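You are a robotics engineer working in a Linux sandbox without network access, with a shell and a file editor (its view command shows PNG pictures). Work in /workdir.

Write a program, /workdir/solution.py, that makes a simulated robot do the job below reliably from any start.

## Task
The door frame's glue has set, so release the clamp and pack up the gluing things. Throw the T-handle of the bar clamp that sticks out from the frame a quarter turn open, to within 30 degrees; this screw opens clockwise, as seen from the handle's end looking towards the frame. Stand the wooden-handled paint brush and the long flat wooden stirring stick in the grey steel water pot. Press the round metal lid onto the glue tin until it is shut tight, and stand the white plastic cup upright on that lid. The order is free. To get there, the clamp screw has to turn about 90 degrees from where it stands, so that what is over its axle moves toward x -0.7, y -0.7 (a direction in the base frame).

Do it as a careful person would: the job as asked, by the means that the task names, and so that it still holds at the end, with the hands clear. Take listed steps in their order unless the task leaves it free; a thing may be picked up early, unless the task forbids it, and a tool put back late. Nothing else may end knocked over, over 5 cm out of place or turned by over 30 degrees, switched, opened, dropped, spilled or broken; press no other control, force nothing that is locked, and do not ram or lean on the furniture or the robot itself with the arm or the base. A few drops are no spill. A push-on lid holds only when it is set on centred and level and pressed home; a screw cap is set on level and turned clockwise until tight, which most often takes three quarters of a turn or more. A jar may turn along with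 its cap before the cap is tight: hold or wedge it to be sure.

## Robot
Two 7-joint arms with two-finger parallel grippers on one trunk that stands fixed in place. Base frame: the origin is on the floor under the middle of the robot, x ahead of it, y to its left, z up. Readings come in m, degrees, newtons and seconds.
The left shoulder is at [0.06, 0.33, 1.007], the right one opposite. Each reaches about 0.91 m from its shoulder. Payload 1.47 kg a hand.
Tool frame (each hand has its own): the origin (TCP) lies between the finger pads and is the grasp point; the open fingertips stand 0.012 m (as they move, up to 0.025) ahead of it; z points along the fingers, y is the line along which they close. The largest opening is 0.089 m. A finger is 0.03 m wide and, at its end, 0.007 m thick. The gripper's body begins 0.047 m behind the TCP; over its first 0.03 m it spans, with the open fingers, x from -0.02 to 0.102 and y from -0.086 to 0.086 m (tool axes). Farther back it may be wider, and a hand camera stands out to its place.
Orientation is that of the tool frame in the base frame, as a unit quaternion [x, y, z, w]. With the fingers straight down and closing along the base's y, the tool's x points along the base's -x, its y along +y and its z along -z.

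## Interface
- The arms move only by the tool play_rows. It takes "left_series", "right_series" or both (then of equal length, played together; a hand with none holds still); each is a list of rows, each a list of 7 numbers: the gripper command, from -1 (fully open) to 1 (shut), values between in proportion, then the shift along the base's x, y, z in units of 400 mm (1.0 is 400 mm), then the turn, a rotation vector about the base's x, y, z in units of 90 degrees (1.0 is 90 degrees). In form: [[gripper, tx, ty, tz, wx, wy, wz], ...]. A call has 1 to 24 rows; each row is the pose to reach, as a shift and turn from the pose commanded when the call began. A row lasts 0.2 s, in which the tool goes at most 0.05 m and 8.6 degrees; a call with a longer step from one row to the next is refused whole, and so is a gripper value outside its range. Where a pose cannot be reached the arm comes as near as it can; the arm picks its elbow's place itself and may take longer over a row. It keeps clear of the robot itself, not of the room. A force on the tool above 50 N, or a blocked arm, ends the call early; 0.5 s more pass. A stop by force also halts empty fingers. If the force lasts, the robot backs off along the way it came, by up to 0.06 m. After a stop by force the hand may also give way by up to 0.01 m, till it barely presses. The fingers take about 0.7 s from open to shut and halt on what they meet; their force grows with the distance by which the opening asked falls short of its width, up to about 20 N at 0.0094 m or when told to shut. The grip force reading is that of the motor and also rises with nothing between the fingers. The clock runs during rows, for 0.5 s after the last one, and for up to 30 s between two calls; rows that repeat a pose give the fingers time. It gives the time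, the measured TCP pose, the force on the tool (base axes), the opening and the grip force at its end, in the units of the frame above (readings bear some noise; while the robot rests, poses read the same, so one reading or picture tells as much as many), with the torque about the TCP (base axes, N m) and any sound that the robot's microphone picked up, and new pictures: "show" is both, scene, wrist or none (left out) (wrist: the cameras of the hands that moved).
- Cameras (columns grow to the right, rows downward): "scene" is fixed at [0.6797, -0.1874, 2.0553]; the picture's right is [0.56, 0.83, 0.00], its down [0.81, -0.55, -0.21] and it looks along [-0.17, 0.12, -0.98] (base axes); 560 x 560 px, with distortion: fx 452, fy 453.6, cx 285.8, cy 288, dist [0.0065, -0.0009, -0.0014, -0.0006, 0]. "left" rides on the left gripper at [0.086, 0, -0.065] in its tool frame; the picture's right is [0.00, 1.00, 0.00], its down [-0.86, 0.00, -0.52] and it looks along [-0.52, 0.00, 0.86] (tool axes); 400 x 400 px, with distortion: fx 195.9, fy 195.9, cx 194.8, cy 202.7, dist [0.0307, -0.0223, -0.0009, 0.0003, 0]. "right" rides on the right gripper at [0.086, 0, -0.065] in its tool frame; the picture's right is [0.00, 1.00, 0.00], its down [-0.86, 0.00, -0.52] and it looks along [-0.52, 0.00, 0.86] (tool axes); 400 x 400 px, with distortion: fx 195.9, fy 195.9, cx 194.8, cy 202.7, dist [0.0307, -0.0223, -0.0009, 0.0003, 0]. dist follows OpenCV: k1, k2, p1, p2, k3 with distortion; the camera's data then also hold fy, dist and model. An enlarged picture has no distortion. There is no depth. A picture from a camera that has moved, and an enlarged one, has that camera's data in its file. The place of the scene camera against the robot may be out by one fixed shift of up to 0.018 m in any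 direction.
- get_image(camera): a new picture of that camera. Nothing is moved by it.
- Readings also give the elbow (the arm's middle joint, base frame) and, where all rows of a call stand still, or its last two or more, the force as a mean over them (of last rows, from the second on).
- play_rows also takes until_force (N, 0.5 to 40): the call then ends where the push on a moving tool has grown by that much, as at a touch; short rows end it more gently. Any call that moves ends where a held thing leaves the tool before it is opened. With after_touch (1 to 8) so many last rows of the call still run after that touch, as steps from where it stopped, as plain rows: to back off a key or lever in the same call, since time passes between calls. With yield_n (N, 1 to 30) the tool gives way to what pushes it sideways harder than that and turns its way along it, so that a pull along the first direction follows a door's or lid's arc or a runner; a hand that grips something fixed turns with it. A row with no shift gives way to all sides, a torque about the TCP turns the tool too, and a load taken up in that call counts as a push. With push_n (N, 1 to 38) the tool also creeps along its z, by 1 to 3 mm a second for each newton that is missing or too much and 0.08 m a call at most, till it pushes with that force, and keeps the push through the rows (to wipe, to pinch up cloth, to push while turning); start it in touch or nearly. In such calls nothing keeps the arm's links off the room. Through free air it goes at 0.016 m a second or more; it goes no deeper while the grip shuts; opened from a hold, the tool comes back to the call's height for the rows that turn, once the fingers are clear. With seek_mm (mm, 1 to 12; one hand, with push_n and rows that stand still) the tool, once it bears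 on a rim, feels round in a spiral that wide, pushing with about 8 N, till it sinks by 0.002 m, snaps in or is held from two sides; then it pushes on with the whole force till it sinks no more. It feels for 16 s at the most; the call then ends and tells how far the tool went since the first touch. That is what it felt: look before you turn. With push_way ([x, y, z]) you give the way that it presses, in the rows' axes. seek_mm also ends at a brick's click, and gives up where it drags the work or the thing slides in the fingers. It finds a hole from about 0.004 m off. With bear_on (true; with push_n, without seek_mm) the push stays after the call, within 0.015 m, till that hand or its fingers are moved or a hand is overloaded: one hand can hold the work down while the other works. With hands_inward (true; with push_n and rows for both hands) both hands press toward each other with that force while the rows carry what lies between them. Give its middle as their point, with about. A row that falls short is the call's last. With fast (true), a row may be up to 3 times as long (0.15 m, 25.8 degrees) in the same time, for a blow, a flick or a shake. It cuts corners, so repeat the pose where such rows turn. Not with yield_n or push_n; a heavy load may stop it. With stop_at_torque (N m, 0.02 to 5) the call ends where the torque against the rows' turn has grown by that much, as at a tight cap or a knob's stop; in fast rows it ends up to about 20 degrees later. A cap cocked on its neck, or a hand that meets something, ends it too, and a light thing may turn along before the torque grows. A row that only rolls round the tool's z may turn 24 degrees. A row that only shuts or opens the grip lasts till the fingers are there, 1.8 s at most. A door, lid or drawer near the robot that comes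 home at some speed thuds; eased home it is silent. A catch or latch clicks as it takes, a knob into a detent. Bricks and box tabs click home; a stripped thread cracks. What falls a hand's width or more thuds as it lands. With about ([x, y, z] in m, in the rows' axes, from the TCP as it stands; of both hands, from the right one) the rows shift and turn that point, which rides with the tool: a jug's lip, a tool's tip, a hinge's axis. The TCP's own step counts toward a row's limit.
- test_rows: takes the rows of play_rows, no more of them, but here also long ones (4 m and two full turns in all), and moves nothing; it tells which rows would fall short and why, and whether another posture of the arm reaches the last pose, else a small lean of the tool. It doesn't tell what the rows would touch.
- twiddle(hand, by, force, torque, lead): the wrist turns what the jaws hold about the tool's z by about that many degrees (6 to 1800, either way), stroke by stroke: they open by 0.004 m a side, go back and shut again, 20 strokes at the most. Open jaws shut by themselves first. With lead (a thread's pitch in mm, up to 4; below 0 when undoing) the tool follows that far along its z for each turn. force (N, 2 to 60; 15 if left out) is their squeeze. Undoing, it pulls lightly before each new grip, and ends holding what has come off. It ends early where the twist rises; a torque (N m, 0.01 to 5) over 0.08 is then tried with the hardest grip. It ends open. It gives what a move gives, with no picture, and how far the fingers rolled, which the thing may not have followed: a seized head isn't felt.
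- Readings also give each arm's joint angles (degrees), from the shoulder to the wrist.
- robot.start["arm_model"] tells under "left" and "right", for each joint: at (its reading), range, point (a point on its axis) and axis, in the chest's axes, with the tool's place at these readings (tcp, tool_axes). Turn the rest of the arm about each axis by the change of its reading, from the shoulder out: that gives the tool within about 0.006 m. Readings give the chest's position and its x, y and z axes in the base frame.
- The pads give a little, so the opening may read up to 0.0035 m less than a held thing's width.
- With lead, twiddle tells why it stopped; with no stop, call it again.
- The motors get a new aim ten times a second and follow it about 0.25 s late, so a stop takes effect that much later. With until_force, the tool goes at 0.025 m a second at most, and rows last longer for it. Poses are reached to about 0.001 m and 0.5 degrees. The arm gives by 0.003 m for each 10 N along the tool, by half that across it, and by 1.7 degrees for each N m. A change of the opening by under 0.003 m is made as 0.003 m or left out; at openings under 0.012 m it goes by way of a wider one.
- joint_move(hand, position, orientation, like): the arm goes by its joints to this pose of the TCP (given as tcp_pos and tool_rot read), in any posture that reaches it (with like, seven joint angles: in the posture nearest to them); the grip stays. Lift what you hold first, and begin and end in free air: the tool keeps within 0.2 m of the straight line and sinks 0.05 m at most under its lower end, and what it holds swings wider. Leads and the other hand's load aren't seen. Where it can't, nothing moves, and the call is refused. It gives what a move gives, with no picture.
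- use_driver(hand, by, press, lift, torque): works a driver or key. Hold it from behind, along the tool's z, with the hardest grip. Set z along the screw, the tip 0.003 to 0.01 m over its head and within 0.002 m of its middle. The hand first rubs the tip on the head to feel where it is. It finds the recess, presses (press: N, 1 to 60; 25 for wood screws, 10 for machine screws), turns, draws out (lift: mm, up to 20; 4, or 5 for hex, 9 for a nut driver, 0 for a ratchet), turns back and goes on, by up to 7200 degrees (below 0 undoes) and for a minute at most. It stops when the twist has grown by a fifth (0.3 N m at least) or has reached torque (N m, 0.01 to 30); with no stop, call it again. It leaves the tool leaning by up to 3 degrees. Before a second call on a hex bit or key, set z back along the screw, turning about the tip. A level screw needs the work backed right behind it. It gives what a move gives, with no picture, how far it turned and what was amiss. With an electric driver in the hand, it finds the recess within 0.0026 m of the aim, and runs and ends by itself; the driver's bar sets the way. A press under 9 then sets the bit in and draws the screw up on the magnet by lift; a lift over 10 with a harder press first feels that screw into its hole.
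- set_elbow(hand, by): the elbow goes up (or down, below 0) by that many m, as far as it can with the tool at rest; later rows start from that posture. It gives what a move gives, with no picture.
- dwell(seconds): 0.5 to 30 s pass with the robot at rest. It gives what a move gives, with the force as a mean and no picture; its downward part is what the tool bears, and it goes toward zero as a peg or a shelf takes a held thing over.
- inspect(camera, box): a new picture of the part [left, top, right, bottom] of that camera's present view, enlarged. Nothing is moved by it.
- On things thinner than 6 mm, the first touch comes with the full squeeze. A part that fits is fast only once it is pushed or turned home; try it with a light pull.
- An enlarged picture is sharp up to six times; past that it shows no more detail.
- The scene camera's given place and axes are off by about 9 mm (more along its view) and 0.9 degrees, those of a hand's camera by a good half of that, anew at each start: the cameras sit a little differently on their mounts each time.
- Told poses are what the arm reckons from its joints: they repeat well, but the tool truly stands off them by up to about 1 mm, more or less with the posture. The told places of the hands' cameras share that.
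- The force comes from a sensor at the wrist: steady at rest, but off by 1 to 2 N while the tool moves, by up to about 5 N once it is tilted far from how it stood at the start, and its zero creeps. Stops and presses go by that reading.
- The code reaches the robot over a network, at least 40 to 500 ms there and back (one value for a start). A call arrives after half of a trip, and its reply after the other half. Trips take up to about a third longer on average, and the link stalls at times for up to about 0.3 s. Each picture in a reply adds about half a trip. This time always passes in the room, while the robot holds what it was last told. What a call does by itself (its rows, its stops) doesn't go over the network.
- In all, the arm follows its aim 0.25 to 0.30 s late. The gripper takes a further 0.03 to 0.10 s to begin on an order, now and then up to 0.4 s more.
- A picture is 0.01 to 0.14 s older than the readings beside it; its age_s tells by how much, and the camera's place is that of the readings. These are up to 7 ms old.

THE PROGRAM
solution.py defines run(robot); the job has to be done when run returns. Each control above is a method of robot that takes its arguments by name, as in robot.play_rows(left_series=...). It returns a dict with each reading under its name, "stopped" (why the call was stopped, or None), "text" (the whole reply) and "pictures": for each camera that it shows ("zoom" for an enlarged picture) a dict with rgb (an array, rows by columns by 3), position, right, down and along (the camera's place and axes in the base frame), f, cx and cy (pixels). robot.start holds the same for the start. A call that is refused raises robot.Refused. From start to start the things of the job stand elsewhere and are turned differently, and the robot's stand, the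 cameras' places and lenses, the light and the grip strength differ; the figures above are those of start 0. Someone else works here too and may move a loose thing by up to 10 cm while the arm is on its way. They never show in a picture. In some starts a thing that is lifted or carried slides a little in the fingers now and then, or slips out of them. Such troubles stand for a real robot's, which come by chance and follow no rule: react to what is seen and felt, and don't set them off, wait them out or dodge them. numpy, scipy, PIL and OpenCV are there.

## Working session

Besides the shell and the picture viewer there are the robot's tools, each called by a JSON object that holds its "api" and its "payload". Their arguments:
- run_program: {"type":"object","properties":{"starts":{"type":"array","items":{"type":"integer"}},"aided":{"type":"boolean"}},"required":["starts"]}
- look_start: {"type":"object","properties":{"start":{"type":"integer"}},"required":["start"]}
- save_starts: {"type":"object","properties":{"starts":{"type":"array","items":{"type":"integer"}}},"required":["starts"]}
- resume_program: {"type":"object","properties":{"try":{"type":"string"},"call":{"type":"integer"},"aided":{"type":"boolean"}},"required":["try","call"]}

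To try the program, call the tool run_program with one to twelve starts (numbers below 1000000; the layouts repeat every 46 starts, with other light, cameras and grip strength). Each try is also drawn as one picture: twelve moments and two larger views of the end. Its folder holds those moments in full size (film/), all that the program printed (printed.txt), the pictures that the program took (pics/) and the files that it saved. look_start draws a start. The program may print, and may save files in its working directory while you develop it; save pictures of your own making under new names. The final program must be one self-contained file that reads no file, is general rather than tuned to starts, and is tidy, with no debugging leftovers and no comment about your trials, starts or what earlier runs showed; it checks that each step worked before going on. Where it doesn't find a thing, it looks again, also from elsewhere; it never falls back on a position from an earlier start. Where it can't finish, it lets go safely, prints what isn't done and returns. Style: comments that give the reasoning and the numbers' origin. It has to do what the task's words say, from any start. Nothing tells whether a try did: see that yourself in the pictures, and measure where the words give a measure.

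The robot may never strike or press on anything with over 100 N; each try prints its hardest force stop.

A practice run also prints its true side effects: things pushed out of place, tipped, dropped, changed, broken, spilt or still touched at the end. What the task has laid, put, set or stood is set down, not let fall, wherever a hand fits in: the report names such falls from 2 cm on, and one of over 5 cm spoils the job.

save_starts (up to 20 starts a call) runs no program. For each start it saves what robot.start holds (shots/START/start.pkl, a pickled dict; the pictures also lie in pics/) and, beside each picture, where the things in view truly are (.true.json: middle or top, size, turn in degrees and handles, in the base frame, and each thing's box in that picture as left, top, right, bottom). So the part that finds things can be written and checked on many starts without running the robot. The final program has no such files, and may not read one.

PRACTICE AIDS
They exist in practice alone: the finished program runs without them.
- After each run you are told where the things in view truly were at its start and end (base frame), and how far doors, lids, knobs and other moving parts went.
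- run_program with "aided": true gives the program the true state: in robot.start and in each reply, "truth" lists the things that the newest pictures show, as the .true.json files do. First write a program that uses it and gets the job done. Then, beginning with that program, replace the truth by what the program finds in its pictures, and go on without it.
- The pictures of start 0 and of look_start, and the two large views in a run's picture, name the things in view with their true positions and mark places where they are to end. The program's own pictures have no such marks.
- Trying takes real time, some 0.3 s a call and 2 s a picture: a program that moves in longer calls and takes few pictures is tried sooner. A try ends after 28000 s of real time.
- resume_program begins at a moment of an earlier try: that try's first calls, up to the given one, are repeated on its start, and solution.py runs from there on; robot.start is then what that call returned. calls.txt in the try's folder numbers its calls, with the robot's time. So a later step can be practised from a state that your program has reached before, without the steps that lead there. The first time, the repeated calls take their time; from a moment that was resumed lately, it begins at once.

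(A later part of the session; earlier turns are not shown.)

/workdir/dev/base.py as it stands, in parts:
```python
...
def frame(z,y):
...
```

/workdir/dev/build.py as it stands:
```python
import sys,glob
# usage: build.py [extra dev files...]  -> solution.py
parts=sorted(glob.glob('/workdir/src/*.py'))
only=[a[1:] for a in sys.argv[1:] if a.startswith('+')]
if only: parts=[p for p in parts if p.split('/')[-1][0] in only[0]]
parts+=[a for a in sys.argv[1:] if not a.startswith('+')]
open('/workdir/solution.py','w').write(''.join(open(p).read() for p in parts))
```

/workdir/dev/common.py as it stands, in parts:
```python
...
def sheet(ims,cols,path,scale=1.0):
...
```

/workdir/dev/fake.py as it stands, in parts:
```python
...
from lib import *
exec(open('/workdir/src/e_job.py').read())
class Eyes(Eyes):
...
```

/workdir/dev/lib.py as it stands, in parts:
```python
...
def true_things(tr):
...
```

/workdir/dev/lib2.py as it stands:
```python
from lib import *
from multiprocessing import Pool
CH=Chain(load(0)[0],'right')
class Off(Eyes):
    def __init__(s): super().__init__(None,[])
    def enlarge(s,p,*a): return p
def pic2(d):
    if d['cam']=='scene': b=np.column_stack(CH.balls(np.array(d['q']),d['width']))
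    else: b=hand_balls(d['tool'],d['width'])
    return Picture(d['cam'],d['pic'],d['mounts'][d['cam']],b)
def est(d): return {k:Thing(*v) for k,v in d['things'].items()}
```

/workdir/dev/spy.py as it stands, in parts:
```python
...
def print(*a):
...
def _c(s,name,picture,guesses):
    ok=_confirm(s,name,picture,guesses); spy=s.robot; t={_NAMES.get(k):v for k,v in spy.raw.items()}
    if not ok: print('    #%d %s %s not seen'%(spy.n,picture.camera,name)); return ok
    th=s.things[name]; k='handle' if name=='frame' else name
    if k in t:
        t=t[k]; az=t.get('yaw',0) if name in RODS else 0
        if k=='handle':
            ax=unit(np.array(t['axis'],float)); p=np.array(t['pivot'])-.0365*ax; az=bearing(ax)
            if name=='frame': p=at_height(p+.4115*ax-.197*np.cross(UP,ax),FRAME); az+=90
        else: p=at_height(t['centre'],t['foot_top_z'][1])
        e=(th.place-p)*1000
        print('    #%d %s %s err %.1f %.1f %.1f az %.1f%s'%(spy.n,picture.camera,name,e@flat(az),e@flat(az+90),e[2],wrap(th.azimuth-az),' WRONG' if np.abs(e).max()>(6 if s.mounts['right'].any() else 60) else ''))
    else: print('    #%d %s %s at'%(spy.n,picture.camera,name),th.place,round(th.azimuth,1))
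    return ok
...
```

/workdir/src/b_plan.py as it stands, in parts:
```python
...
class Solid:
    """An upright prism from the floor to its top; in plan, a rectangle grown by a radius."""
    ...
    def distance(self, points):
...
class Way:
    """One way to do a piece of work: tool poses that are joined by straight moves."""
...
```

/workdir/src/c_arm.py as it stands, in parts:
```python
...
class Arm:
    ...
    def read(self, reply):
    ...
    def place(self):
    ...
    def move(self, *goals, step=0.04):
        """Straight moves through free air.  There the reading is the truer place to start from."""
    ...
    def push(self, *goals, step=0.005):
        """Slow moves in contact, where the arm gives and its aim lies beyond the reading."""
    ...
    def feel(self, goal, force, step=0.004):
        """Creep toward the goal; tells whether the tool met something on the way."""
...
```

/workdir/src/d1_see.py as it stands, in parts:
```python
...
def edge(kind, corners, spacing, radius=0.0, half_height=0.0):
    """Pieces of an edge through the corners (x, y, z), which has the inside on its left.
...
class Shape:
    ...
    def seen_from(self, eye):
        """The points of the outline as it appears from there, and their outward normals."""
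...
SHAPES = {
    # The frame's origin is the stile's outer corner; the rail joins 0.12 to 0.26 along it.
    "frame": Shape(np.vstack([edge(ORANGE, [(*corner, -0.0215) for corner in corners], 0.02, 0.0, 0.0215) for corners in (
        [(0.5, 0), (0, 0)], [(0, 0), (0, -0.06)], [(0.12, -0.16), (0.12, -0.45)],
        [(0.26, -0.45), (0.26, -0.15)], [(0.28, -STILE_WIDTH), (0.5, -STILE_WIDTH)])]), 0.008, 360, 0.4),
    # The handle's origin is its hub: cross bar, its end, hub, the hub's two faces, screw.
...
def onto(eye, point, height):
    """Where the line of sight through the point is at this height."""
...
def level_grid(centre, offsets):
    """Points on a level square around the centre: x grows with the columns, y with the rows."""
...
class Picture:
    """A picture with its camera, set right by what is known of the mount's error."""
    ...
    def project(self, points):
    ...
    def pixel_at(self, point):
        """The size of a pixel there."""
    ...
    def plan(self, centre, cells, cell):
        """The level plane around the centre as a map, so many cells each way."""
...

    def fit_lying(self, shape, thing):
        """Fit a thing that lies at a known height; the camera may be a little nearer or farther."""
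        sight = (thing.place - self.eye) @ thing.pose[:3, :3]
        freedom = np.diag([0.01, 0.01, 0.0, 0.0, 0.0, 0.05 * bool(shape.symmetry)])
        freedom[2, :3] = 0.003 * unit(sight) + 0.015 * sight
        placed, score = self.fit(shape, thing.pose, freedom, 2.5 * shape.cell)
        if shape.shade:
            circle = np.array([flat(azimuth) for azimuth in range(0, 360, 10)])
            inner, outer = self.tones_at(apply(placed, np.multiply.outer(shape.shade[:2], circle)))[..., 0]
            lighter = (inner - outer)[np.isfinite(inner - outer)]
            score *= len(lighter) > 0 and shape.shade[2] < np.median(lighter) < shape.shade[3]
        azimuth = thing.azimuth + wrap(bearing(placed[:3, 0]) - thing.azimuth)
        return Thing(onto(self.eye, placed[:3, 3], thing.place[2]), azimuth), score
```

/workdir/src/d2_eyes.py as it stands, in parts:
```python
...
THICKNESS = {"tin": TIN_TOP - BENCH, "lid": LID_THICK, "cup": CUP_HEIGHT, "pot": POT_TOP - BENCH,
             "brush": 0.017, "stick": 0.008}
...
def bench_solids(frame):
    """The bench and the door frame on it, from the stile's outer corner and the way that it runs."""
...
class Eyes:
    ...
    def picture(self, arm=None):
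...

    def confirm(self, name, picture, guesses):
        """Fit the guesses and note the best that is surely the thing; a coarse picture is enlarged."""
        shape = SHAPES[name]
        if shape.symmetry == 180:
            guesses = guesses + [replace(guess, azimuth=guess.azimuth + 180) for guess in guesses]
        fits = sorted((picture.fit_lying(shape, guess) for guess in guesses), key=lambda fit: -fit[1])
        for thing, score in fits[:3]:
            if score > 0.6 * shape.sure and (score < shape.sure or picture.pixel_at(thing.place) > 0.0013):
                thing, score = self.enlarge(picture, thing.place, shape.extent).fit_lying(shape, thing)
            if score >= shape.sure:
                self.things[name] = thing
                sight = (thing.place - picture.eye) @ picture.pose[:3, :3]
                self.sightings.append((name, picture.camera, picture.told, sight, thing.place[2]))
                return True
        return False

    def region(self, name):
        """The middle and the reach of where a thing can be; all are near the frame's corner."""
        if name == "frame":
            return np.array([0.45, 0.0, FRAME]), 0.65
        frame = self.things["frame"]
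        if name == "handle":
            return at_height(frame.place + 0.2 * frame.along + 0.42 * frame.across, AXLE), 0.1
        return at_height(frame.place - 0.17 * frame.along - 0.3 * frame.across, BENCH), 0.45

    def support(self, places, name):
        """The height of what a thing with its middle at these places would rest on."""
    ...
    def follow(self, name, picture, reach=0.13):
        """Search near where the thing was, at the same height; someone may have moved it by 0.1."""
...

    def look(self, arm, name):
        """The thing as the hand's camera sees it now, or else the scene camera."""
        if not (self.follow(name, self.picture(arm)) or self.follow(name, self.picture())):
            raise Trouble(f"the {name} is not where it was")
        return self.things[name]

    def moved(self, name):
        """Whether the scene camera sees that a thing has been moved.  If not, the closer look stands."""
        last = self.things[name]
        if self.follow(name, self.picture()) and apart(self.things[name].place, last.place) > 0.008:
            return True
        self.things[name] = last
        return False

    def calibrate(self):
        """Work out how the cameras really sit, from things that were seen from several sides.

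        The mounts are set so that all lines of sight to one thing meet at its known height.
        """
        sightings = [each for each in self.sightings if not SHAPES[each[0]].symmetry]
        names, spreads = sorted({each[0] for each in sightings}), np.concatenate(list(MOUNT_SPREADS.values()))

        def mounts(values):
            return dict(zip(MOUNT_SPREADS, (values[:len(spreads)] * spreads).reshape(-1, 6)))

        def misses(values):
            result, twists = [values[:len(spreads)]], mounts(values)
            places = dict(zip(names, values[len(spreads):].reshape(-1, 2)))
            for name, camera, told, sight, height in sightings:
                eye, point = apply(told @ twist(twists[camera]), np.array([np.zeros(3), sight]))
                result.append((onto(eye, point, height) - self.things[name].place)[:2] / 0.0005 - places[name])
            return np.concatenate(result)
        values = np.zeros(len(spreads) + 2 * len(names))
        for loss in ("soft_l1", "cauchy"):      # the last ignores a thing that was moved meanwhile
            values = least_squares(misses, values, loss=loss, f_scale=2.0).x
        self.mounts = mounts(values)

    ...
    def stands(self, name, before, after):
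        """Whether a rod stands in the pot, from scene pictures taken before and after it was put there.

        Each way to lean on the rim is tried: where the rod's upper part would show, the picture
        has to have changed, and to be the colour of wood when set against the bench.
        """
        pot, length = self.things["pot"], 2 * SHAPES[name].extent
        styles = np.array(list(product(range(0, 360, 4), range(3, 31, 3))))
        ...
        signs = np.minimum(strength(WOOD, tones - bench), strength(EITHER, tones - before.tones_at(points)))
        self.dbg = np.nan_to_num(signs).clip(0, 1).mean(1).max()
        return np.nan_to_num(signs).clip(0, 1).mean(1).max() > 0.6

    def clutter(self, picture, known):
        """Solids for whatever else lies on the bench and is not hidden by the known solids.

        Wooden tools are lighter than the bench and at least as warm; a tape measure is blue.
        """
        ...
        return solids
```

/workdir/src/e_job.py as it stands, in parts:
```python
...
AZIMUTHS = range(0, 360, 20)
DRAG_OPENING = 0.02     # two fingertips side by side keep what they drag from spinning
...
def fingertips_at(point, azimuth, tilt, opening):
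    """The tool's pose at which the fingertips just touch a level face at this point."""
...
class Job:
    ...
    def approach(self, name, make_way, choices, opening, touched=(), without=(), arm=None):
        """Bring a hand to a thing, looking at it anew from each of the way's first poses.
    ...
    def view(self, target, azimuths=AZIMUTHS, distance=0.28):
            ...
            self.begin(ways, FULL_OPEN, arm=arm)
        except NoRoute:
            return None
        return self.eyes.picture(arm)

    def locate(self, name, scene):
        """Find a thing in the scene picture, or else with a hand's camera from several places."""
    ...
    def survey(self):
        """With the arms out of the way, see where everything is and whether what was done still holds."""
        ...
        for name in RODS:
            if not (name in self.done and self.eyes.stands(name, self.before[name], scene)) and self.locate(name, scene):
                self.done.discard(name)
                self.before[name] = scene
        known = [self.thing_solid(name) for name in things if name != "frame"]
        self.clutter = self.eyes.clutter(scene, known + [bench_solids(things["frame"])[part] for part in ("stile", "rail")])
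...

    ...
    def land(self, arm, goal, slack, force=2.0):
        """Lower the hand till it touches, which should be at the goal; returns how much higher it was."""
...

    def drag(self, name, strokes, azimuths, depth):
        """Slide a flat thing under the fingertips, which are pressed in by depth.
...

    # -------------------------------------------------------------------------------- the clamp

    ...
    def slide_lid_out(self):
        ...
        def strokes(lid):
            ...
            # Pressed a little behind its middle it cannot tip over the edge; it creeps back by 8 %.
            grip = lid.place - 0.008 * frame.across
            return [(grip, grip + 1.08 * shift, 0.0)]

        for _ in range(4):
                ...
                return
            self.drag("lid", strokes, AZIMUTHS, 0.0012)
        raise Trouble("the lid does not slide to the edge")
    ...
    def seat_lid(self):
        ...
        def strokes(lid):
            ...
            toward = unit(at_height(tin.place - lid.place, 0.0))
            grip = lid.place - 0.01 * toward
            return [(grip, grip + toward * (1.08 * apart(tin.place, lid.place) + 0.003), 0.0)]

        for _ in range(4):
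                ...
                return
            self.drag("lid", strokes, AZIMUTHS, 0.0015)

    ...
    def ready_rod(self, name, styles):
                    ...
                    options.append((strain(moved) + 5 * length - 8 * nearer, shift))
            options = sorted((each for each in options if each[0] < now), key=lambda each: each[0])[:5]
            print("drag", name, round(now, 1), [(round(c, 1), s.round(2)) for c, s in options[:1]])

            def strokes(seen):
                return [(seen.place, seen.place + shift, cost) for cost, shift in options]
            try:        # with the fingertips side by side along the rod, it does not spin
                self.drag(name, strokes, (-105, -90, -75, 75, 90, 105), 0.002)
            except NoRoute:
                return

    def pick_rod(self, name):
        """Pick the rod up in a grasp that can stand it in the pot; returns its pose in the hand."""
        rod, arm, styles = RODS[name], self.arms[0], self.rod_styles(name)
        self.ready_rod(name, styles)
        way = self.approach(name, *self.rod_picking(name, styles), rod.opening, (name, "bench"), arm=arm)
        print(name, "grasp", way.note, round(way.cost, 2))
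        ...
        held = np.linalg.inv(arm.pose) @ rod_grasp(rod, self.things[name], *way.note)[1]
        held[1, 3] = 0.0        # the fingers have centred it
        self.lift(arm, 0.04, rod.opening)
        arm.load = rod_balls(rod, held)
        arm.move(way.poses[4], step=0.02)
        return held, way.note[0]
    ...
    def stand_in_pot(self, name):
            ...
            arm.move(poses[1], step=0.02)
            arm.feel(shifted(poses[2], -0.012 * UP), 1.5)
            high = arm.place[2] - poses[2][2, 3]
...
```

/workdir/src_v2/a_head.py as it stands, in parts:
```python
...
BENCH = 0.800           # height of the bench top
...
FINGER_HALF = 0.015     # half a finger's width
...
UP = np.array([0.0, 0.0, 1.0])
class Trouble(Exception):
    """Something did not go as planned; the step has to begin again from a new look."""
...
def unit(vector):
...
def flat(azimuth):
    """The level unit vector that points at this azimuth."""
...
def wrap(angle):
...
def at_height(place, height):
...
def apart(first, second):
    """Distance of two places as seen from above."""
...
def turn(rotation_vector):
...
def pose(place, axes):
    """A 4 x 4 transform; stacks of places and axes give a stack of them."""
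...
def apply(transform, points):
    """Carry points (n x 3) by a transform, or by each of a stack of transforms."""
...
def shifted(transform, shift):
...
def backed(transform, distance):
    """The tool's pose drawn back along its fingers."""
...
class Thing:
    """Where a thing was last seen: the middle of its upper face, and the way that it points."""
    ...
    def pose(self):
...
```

```bash
cd /workdir && python3 - <<'EOF'
def rep(a,b):
    global s
    assert s.count(a)==1,(a,s.count(a))
    s=s.replace(a,b)
def sub(a,b,new):
    global s
    i=s.index(a); j=s.index(b,i) if b else len(s)
    s=s[:i]+new+s[j:]
p='src/d1_see.py'; s=open(p).read()
sub('    def fit_lying(self','        if shape.shade:','''    def fit_lying(self, shape, thing, lie=np.eye(4)):
        """Fit a thing that lies at a known height; the camera may be a little nearer or farther.

        A thing that does not rest on its usual face has the pose lie in its usual frame.
        """
        sight = (thing.place - self.eye) @ thing.pose[:3, :3]
        freedom = np.diag([0.01, 0.01, 0.0, 0.0, 0.0, 0.05 * bool(shape.symmetry)])
        freedom[2, :3] = 0.003 * unit(sight) + 0.015 * sight
        freedom = (freedom.reshape(-1, 3) @ lie[:3, :3]).reshape(-1, 6)
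        placed, score = self.fit(shape, thing.pose @ lie, freedom, 2.5 * shape.cell)
        placed = placed @ np.linalg.inv(lie)
''')
s+='''
    def fit_stick(self, shape, thing):
        """The stick's long sides fit anywhere along it, and it may have rolled onto an edge."""
        def rolled(angle):      # about its middle, which is then 10 mm over the bench and not 4
            return pose(0.002 * UP, turn([angle, 0, 0])) @ pose(0.004 * UP, np.eye(3)) if angle else np.eye(4)
        (thing, _), lie = max(((self.fit_lying(shape, thing, lie), lie) for lie in map(rolled, (0, 60, -60, 90, -90, 120, -120))),
                              key=lambda each: each[0][1])
        return max((self.fit_lying(shape, Thing(thing.place + shift * thing.along, thing.azimuth + flip), lie)
                    for shift, flip in product(np.linspace(-0.03, 0.03, 7), (0, 180))), key=lambda fit: fit[1])
'''
open(p,'w').write(s)
p='src/d2_eyes.py'; s=open(p).read()
sub('    def confirm(self','    def region(self','''    def confirm(self, name, picture, guesses):
        """Fit the guesses and note the best that is surely the thing; a coarse picture is enlarged."""
        shape, fit = SHAPES[name], Picture.fit_stick if name == "stick" else Picture.fit_lying
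        best, best_score = None, shape.sure
        for thing, score in sorted((picture.fit_lying(shape, each) for each in guesses), key=lambda each: -each[1])[:3]:
            if score > 0.5 * shape.sure and best_score < shape.sure + 0.12:
                coarse = score < shape.sure or picture.pixel_at(thing.place) > 0.0013
                thing, score = fit(self.enlarge(picture, thing.place, shape.extent) if coarse else picture, shape, thing)
                if score >= best_score:
                    best, best_score = thing, score
        if best:
            self.things[name] = best
            self.sightings.append((name, picture.camera, picture.told, (best.place - picture.eye) @ picture.pose[:3, :3],
                                   best.place[2]))
        self.dbg = best_score
        return best is not None

''')
sub('    def moved(self','    def calibrate(self','''    def moved(self, name):
        """Whether the scene camera sees that a thing has been moved.  If not, the closer look stands."""
        last, shape, scene = self.things[name], SHAPES[name], self.picture()
        there = self.enlarge(scene, last.place, shape.extent).fit_lying(shape, last)[1] >= shape.sure
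        if not there and self.follow(name, scene) and apart(self.things[name].place, last.place) > 0.015:
            return True
        self.things[name] = last
        return False

''')
sub('        Wooden tools are lighter',None,'''        Wooden tools and rags are lighter than the bench and at least as warm, a tape measure is
        blue, and a pencil red.
        """
        cell, cells = 0.004, 140
        centre = self.region("pot")[0] + 0.02 * UP
        places, tones = level_grid(centre, np.arange(-cells, cells + 1) * cell), picture.plan(centre, cells, cell)
        free = (self.support(places, "pot") == BENCH) & np.isfinite(tones[..., 0])
        for height, solid in product(np.arange(BENCH, 1.11, 0.03), known):
            if height < solid.top + 0.02:
                free &= solid.distance(onto(picture.eye, places, height) * [1, 1, 0]) > 0.015
        light, red, yellow = np.moveaxis(tones - np.median(tones[free], 0), -1, 0)
        solids = []
        for odd, thinnest, shortest, radius, height in (((light > 0.35) & (red + yellow > 0.0), 5, 0, 0.007, 0.065),
                                                        (red + yellow < -0.6, 2, 0, 0.03, 0.065),
                                                        (red - yellow > 0.17, 1, 10, 0.007, 0.01)):
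            odd = cv2.morphologyEx((odd & free).astype(np.uint8), cv2.MORPH_OPEN, np.ones((thinnest, thinnest)))
            for outline in cv2.findContours(odd, cv2.RETR_EXTERNAL, cv2.CHAIN_APPROX_SIMPLE)[0]:
                (x, y), sides, azimuth = cv2.minAreaRect(outline)
                if max(sides) >= shortest:
                    solids.append(Solid(places[round(y), round(x)], BENCH + height, radius, azimuth, cell * np.array(sides) / 2))
        return solids
''')
open(p,'w').write(s)
EOF
cd dev; cat > t2.py <<'EOF'
from lib2 import *
def one(f):
    d=P(f); T=true_things(d['all']); E=Off(); t=d['all']['stirring stick']
    if 'mounts' not in d: d['mounts']=P('/tmp/cal_017_start7.pkl')[0]; d['q']=[-110,-35,0,115,0,100,0]; d['width']=d['width'] or .089
    p=pic2(d); E.things['stick']=Thing(at_height(T['stick'].place,.808)+[.01,.01,0],T['stick'].azimuth); t0=time.time()
    ok=E.follow('stick',p); th=E.things['stick']; e=(th.place-T['stick'].place)*1000
    return '%s tilt %d ok %d %.2f err %.1f %.1f az %.1f t %.1f'%(f.split('_start')[1][:12],t['tilt'],ok,E.dbg,e@T['stick'].along,e@T['stick'].across,wrap(th.azimuth-T['stick'].azimuth),time.time()-t0)
fs=G('017_start7/L*right_stick.pkl')+G('017_start7/L*survey.pkl')[-2:]+[G('019_start62/L%d*.pkl'%n)[0] for n in (187,191,195,203)]+G('019_start50/L221*')
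for l in Pool(2).map(one,fs): print(l)
EOF
python3 t2.py
cat > t3.py <<'EOF'
from lib2 import *
def one(run):
    d=P(G(run+'/L*scene_picture_survey.pkl')[1]); p=pic2(d); E=Off(); E.things=T=true_things(d['all']); B=bench_solids(T['frame']); known=[B[k] for k in('stile','rail')]
    for n,t in T.items():
        if n in('brush','stick'): known.append(Solid(t.place,t.place[2],0,t.azimuth,(.11,.026) if n=='brush' else (.151,.01)))
        elif n in THICKNESS: known.append(Solid(t.place,t.place[2],{'tin':.059,'lid':.055,'cup':.038,'pot':.036}[n]))
    im=d['pic']['rgb'].copy()
    for s in E.clutter(p,known):
        c=[at_height(s.centre,.82)+flat(s.azimuth)*a*(s.halves[0]+s.radius)+flat(s.azimuth+90)*b*(s.halves[1]+s.radius) for a,b in((1,1),(1,-1),(-1,-1),(-1,1))]
        cv2.polylines(im,[p.project(np.array(c)).astype(np.int32)],True,(0,255,0) if s.top>.83 else (0,255,255),1)
    u,v=p.project(E.region('pot')[0]-.1*T['frame'].along).astype(int).clip(160,400)
    return im[v-160:v+160,u-160:u+160]
sheet(Pool(2).map(one,[f.split('/')[-1] for f in G('019_start*')]),4,'/workdir/viz/a.png')
EOF
python3 t3.py
```

```text
7/L023_right tilt 0 ok 1 0.95 err -2.0 -1.8 az -0.5 t 0.2
7/L024_right tilt 0 ok 1 0.84 err 10.8 0.9 az -0.7 t 0.2
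7/L025_right tilt 0 ok 1 0.97 err 2.9 -1.6 az -0.6 t 0.2
7/L026_right tilt 0 ok 1 0.79 err -1.0 -0.7 az -0.6 t 0.4
7/L027_right tilt 61 ok 1 0.98 err -5.2 -2.1 az 1.2 t 0.2
7/L037_right tilt 61 ok 1 0.90 err 15.9 -2.1 az 0.6 t 0.2
7/L038_right tilt 61 ok 1 0.85 err 20.2 -0.9 az 0.3 t 0.2
7/L040_right tilt 90 ok 1 0.94 err -1.9 -2.4 az 0.2 t 0.2
7/L041_right tilt 90 ok 1 0.91 err -5.3 -1.8 az -180.0 t 0.2
7/L043_right tilt 90 ok 1 0.92 err -4.6 -2.0 az -0.1 t 0.2
7/L044_right tilt 90 ok 1 0.89 err 3.4 -1.8 az -0.2 t 0.2
7/L045_scene tilt 90 ok 1 0.99 err 0.9 -4.4 az 0.4 t 0.1
7/L046_scene tilt 90 ok 1 0.98 err 1.4 -4.5 az 0.4 t 0.1
62/L187_righ tilt 0 ok 1 0.86 err 7.5 0.1 az -0.2 t 0.2
62/L191_righ tilt 0 ok 1 0.87 err 10.8 -0.0 az -0.3 t 0.2
62/L195_righ tilt 0 ok 1 0.86 err 10.2 0.2 az -0.3 t 0.2
62/L203_righ tilt 0 ok 1 0.92 err -2.9 0.4 az -0.7 t 0.2
50/L221_righ tilt 0 ok 1 0.89 err 1.2 -0.1 az -0.3 t 0.2
```

View /workdir/viz/a.png

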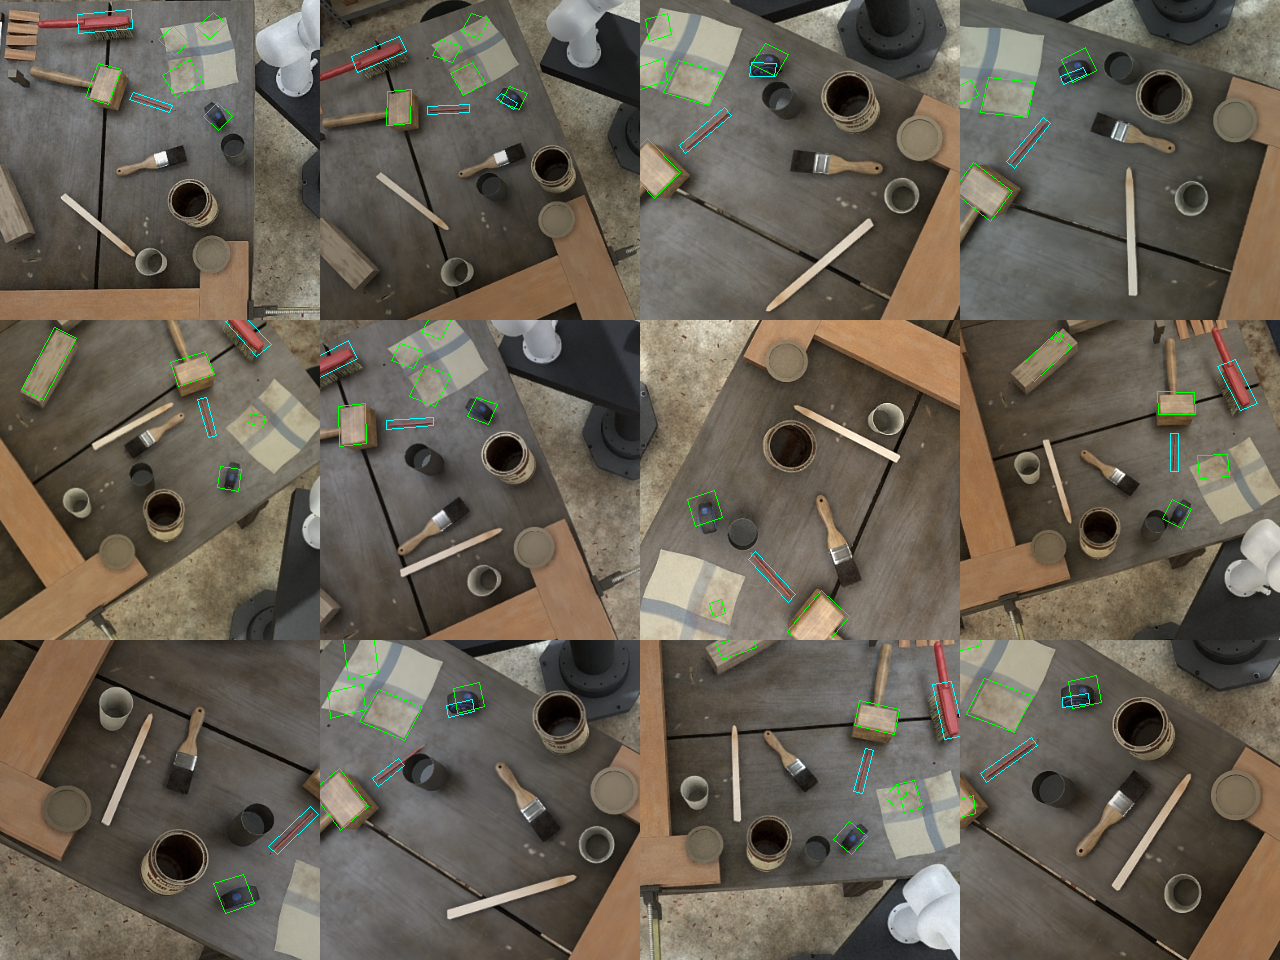

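```bash
cd /workdir/dev; cat > t4.py <<'EOF'
from lib2 import *
ims=[]
for f in [G('019_start62/L191*.pkl')[0],G('017_start7/L024*')[0],G('017_start7/L038*')[0]]:
    d=P(f); T=true_things(d['all']); t=d['all']['stirring stick']
    if 'mounts' not in d: d['mounts']=P('/tmp/cal_017_start7.pkl')[0]
    p=pic2(d); th=Thing(at_height(T['stick'].place,.808),T['stick'].azimuth); print(t['size'],[ (round(1000*(r[0].place-th.place)@th.along),round(float(r[1]),2)) for r in (p.fit_lying(SHAPES['stick'],replace(th,place=th.place+s*th.along)) for s in np.arange(-.02,.021,.005))])
    xs,ys=np.meshgrid(np.arange(-.18,.18,.0003),np.arange(-.025,.025,.0003)); pts=apply(th.pose,np.stack([xs,ys,0*xs],-1))
    im=cv2.remap(d['pic']['rgb'],p.project(pts).astype(np.float32),None,cv2.INTER_LINEAR)
    sp,_=SHAPES['stick'].seen_from(apply(np.linalg.inv(th.pose),p.eye[None])[0]); sp=onto(apply(np.linalg.inv(th.pose),p.eye[None])[0],sp,0.0)
    for x,y,_ in sp: cv2.circle(im,(int((x+.18)/.0003),int((y+.025)/.0003)),1,(0,255,0),-1)
    ims.append(im)
cv2.imwrite('/workdir/viz/a.png',np.vstack(ims)[:,:,::-1])
EOF
python3 t4.py
```

```text
[0.302, 0.021, 0.008] [(12, 0.81), (13, 0.85), (-8, 0.66), (-6, 0.62), (-6, 0.63), (-5, 0.62), (17, 0.87), (17, 0.88), (17, 0.88)]
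[0.302, 0.021, 0.008] [(0, 0.72), (7, 0.79), (9, 0.81), (10, 0.79), (10, 0.81), (11, 0.82), (10, 0.82), (11, 0.81), (11, 0.79)]
[0.302, 0.021, 0.008] [(8, 0.8), (13, 0.81), (17, 0.82), (20, 0.84), (20, 0.85), (20, 0.85), (20, 0.85), (20, 0.85), (22, 0.84)]
```

View /workdir/viz/a.png

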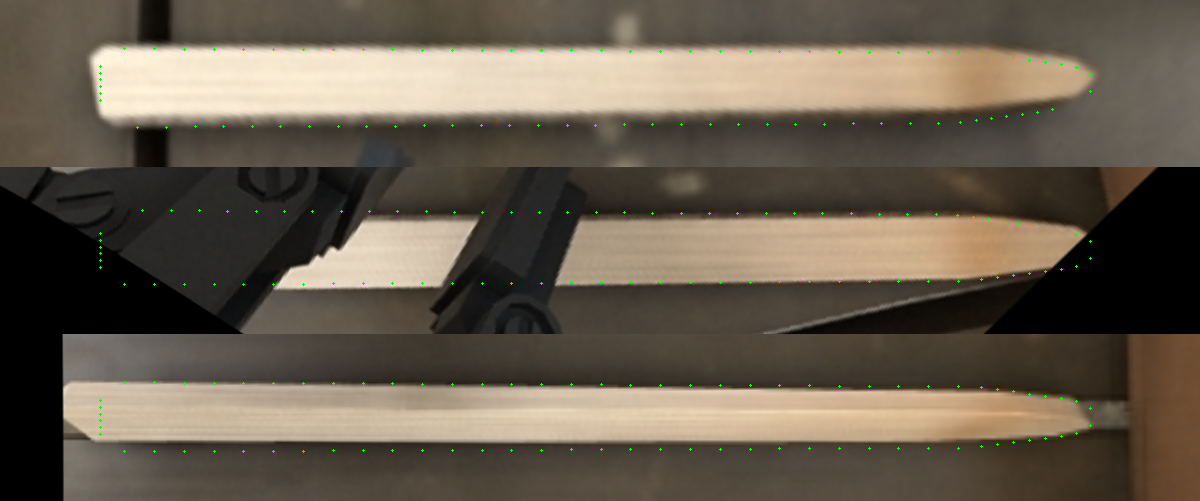

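```bash
cd /workdir && python3 - <<'EOF'
def rep(a,b):
    global s
    assert s.count(a)==1,(a,s.count(a))
    s=s.replace(a,b)
def sub(a,b,new):
    global s
    i=s.index(a); j=s.index(b,i) if b else len(s)
    s=s[:i]+new+s[j:]
p='src/d2_eyes.py'; s=open(p).read()
sub('    def look(self','    def moved(self','''    def look(self, arm, name):
        """The thing as the hand's camera sees it now, or else the scene camera."""
        last = self.things[name]
        if not (self.follow(name, self.picture(arm)) or self.follow(name, self.picture())):
            raise Trouble(f"the {name} is not where it was")
        seen = self.things[name]
        shift, swing = seen.place - last.place, wrap(2 * (seen.azimuth - last.azimuth)) / 2
        if name == "stick" and abs(shift @ last.along) < 0.04 and abs(shift @ last.across) < 0.005 and abs(swing) < 3:
            # It is still on its line.  From close by its ends are often hidden, so they count as unmoved.
            self.things[name] = Thing(last.place + (shift @ last.across) * last.across, last.azimuth + swing)
        return self.things[name]

''')
rep('''        self.dbg = np.nan_to_num(signs).clip(0, 1).mean(1).max()
        return np.nan_to_num(signs).clip(0, 1).mean(1).max() > 0.6
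''','''        scores = np.nan_to_num(signs).clip(0, 1).mean(1)
        self.dbg = scores.max()
        return scores.max() > 0.6
''')
open(p,'w').write(s)

p='src/e_job.py'; s=open(p).read()
sub('    def drag(self','    # -------------------------------------------------------------------------------- the clamp','''    def drag(self, name, strokes, azimuths):
        """Slide a flat thing along with the fingertips, by the cheapest stroke that can be made.

        strokes(thing) lists them: where to touch down, the shift, how much deeper than the first
        touch to go, and the cost.  The hand's azimuths count from the thing's own.
        """
        def make_way(thing, number, azimuth, tilt):
            (point, shift, depth, cost), azimuth = strokes(thing)[number], thing.azimuth + azimuth
            if depth > 0 and tilt:      # tilted fingers press with the corners on the hand's side
                point = point + 0.013 * np.cos(np.radians(tilt)) * flat(azimuth)
            start = fingertips_at(point, azimuth, tilt, DRAG_OPENING)
            lifted = shifted(start, shift + 0.035 * UP)
            return Way([shifted(backed(start, 0.09), 0.02 * UP), shifted(start, 0.035 * UP), start,
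                        shifted(start, shift), lifted, backed(lifted, 0.07)], cost + (tilt / 30) ** 2)

        choices = product(range(len(strokes(self.things[name]))), azimuths, (0, 15, 30, 45, 55))
        way = self.approach(name, make_way, choices, DRAG_OPENING,
                            (name, "bench") + ("stile", "rail", "tin") * (name == "lid"))
        arm, thing = way.arm, self.things[name]
        _, shift, depth, _ = strokes(thing)[way.note[0]]
        print("stroke", name, way.note, shift.round(2), depth, round(way.cost, 1))
        start = shifted(way.poses[2], (self.land(arm, way.poses[2], 0.005) - depth) * UP)
        arm.push(start, shifted(start, shift), step=0.006)
        arm.move(*way.poses[4:])
        self.things[name] = replace(thing, place=thing.place + shift)
        self.eyes.look(arm, name)

''')
rep('''            grip = lid.place - 0.008 * frame.across
            return [(grip, grip + 1.08 * shift, 0.0)]
''','''            return [(lid.place - 0.008 * frame.across, 1.08 * shift, 0.0012, 0.0)]
''')
rep('''            grip = lid.place - 0.01 * toward
            return [(grip, grip + toward * (1.08 * apart(tin.place, lid.place) + 0.003), 0.0)]
''','''            return [(lid.place - 0.01 * toward, (1.08 * apart(tin.place, lid.place) + 0.003) * toward, 0.0015, 0.0)]
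''')
rep('strokes, AZIMUTHS, 0.0012)','strokes, AZIMUTHS)')
rep('strokes, AZIMUTHS, 0.0015)','strokes, AZIMUTHS)')
sub('            def strokes(seen):','            except NoRoute:\n                return\n\n    def pick_rod','''            def strokes(seen):
                # Sweeping it from behind is surest.  Where there is no room for that, it is pressed on.
                result = [(seen.place, shift, 0.002, cost + 4.0) for cost, shift in options]
                for cost, shift in options:
                    side = np.sign(shift @ thing.across) * thing.across
                    if unit(shift) @ side > 0.45:
                        behind = at_height(seen.place, BENCH) - (rod.half_width + FINGER_HALF + 0.005) * side
                        result.append((behind, shift + 0.007 * side, -0.002, cost))
                return result
            try:        # with the fingertips side by side along the rod, it does not spin
                self.drag(name, strokes, (-105, -90, -75, 75, 90, 105))
''')
rep("options = sorted((each for each in options if each[0] < now), key=lambda each: each[0])[:5]","options = sorted((each for each in options if each[0] < now), key=lambda each: each[0])[:7]")
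rep('''        held[1, 3] = 0.0        # the fingers have centred it
''','''        held[1, 3] = 0.0        # the fingers have centred it
        if arm.width < 0.013:       # a stick that stood on its edge has its middle 6 mm higher
            held = shifted(held, 0.006 * held[:3, 2])
''')
rep("arm.feel(shifted(poses[2], -0.012 * UP), 1.5)","arm.feel(shifted(poses[2], -0.025 * UP), 1.5)")
rep('''            if not (name in self.done and self.eyes.stands(name, self.before[name], scene)) and self.locate(name, scene):
                self.done.discard(name)
                self.before[name] = scene
''','''            stands = name in self.before and "pot" in things and self.eyes.stands(name, self.before[name], scene)
            if not (stands and name in self.done) and self.locate(name, scene):
                self.done.discard(name)
                self.before[name] = scene
            elif stands:        # it may also have slipped out of the fingers into the pot
                self.done.add(name)
                self.unseen.discard(name)
''')
open(p,'w').write(s)
EOF
sed -i 's/^    r=_st(s,name,\*a); print(.*$/    r=_st(s,name,*a); print("    stands",name,r if name in s.robot.job.done else "True(na) %s"%r,round(float(getattr(s,"dbg",0)),2)); return r/' dev/spy.py
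sed -i "s/print('    #%d %s %s err %.1f %.1f %.1f az %.1f%s'%(spy.n,picture.camera,name,e@flat(az),e@flat(az+90),e\[2\],wrap(th.azimuth-az),/print('    #%d %s %s err %.1f %.1f %.1f az %.1f s %.2f%s'%(spy.n,picture.camera,name,e@flat(az),e@flat(az+90),e[2],wrap(th.azimuth-az),s.dbg,/" dev/spy.py; grep -c "s.dbg," dev/spy.py
time bash dev/all.sh; grep -c " ok " /tmp/fall.txt; grep "FAIL\|DRAG" /tmp/fall.txt | grep -o "FAIL.*\|DRAG-[a-z]* [^ ]*" | sed 's/DRAG-//' | tr '\n' ';'
```

```text
2
46
stick 3.5(6,-90,30);stick 2.5(7,-90,30);stick 3.1(7,75,30);stick 11.3(7,-75,55);brush 7.2(0,105,0);stick 6.2(2,105,15);brush 4.1(5,-105,15);stick 8.0(7,-75,45);brush 1.7(7,75,15);brush 4.9(2,-105,0);brush 2.7(6,-90,0);brush 4.3(6,-105,15);stick 3.3(9,-105,15);brush 3.4(3,-105,0);stick 2.7(7,90,30);stick 2.0(7,-105,30);stick 3.4(4,90,30);brush 7.7(6,105,15);brush 7.8(2,-75,45);stick 10.3(3,-90,30);stick 7.0(0,-90,15);brush 5.6(7,-105,0);brush 2.9(2,-105,0);brush 3.9(1,-0.06,0);brush 2.7(7,105,0);
real	3m2.538s
user	5m47.020s
sys	0m0.635s
```

```bash
cd /workdir && python3 dev/build.py dev/spy.py
```

```text
(no output)
```

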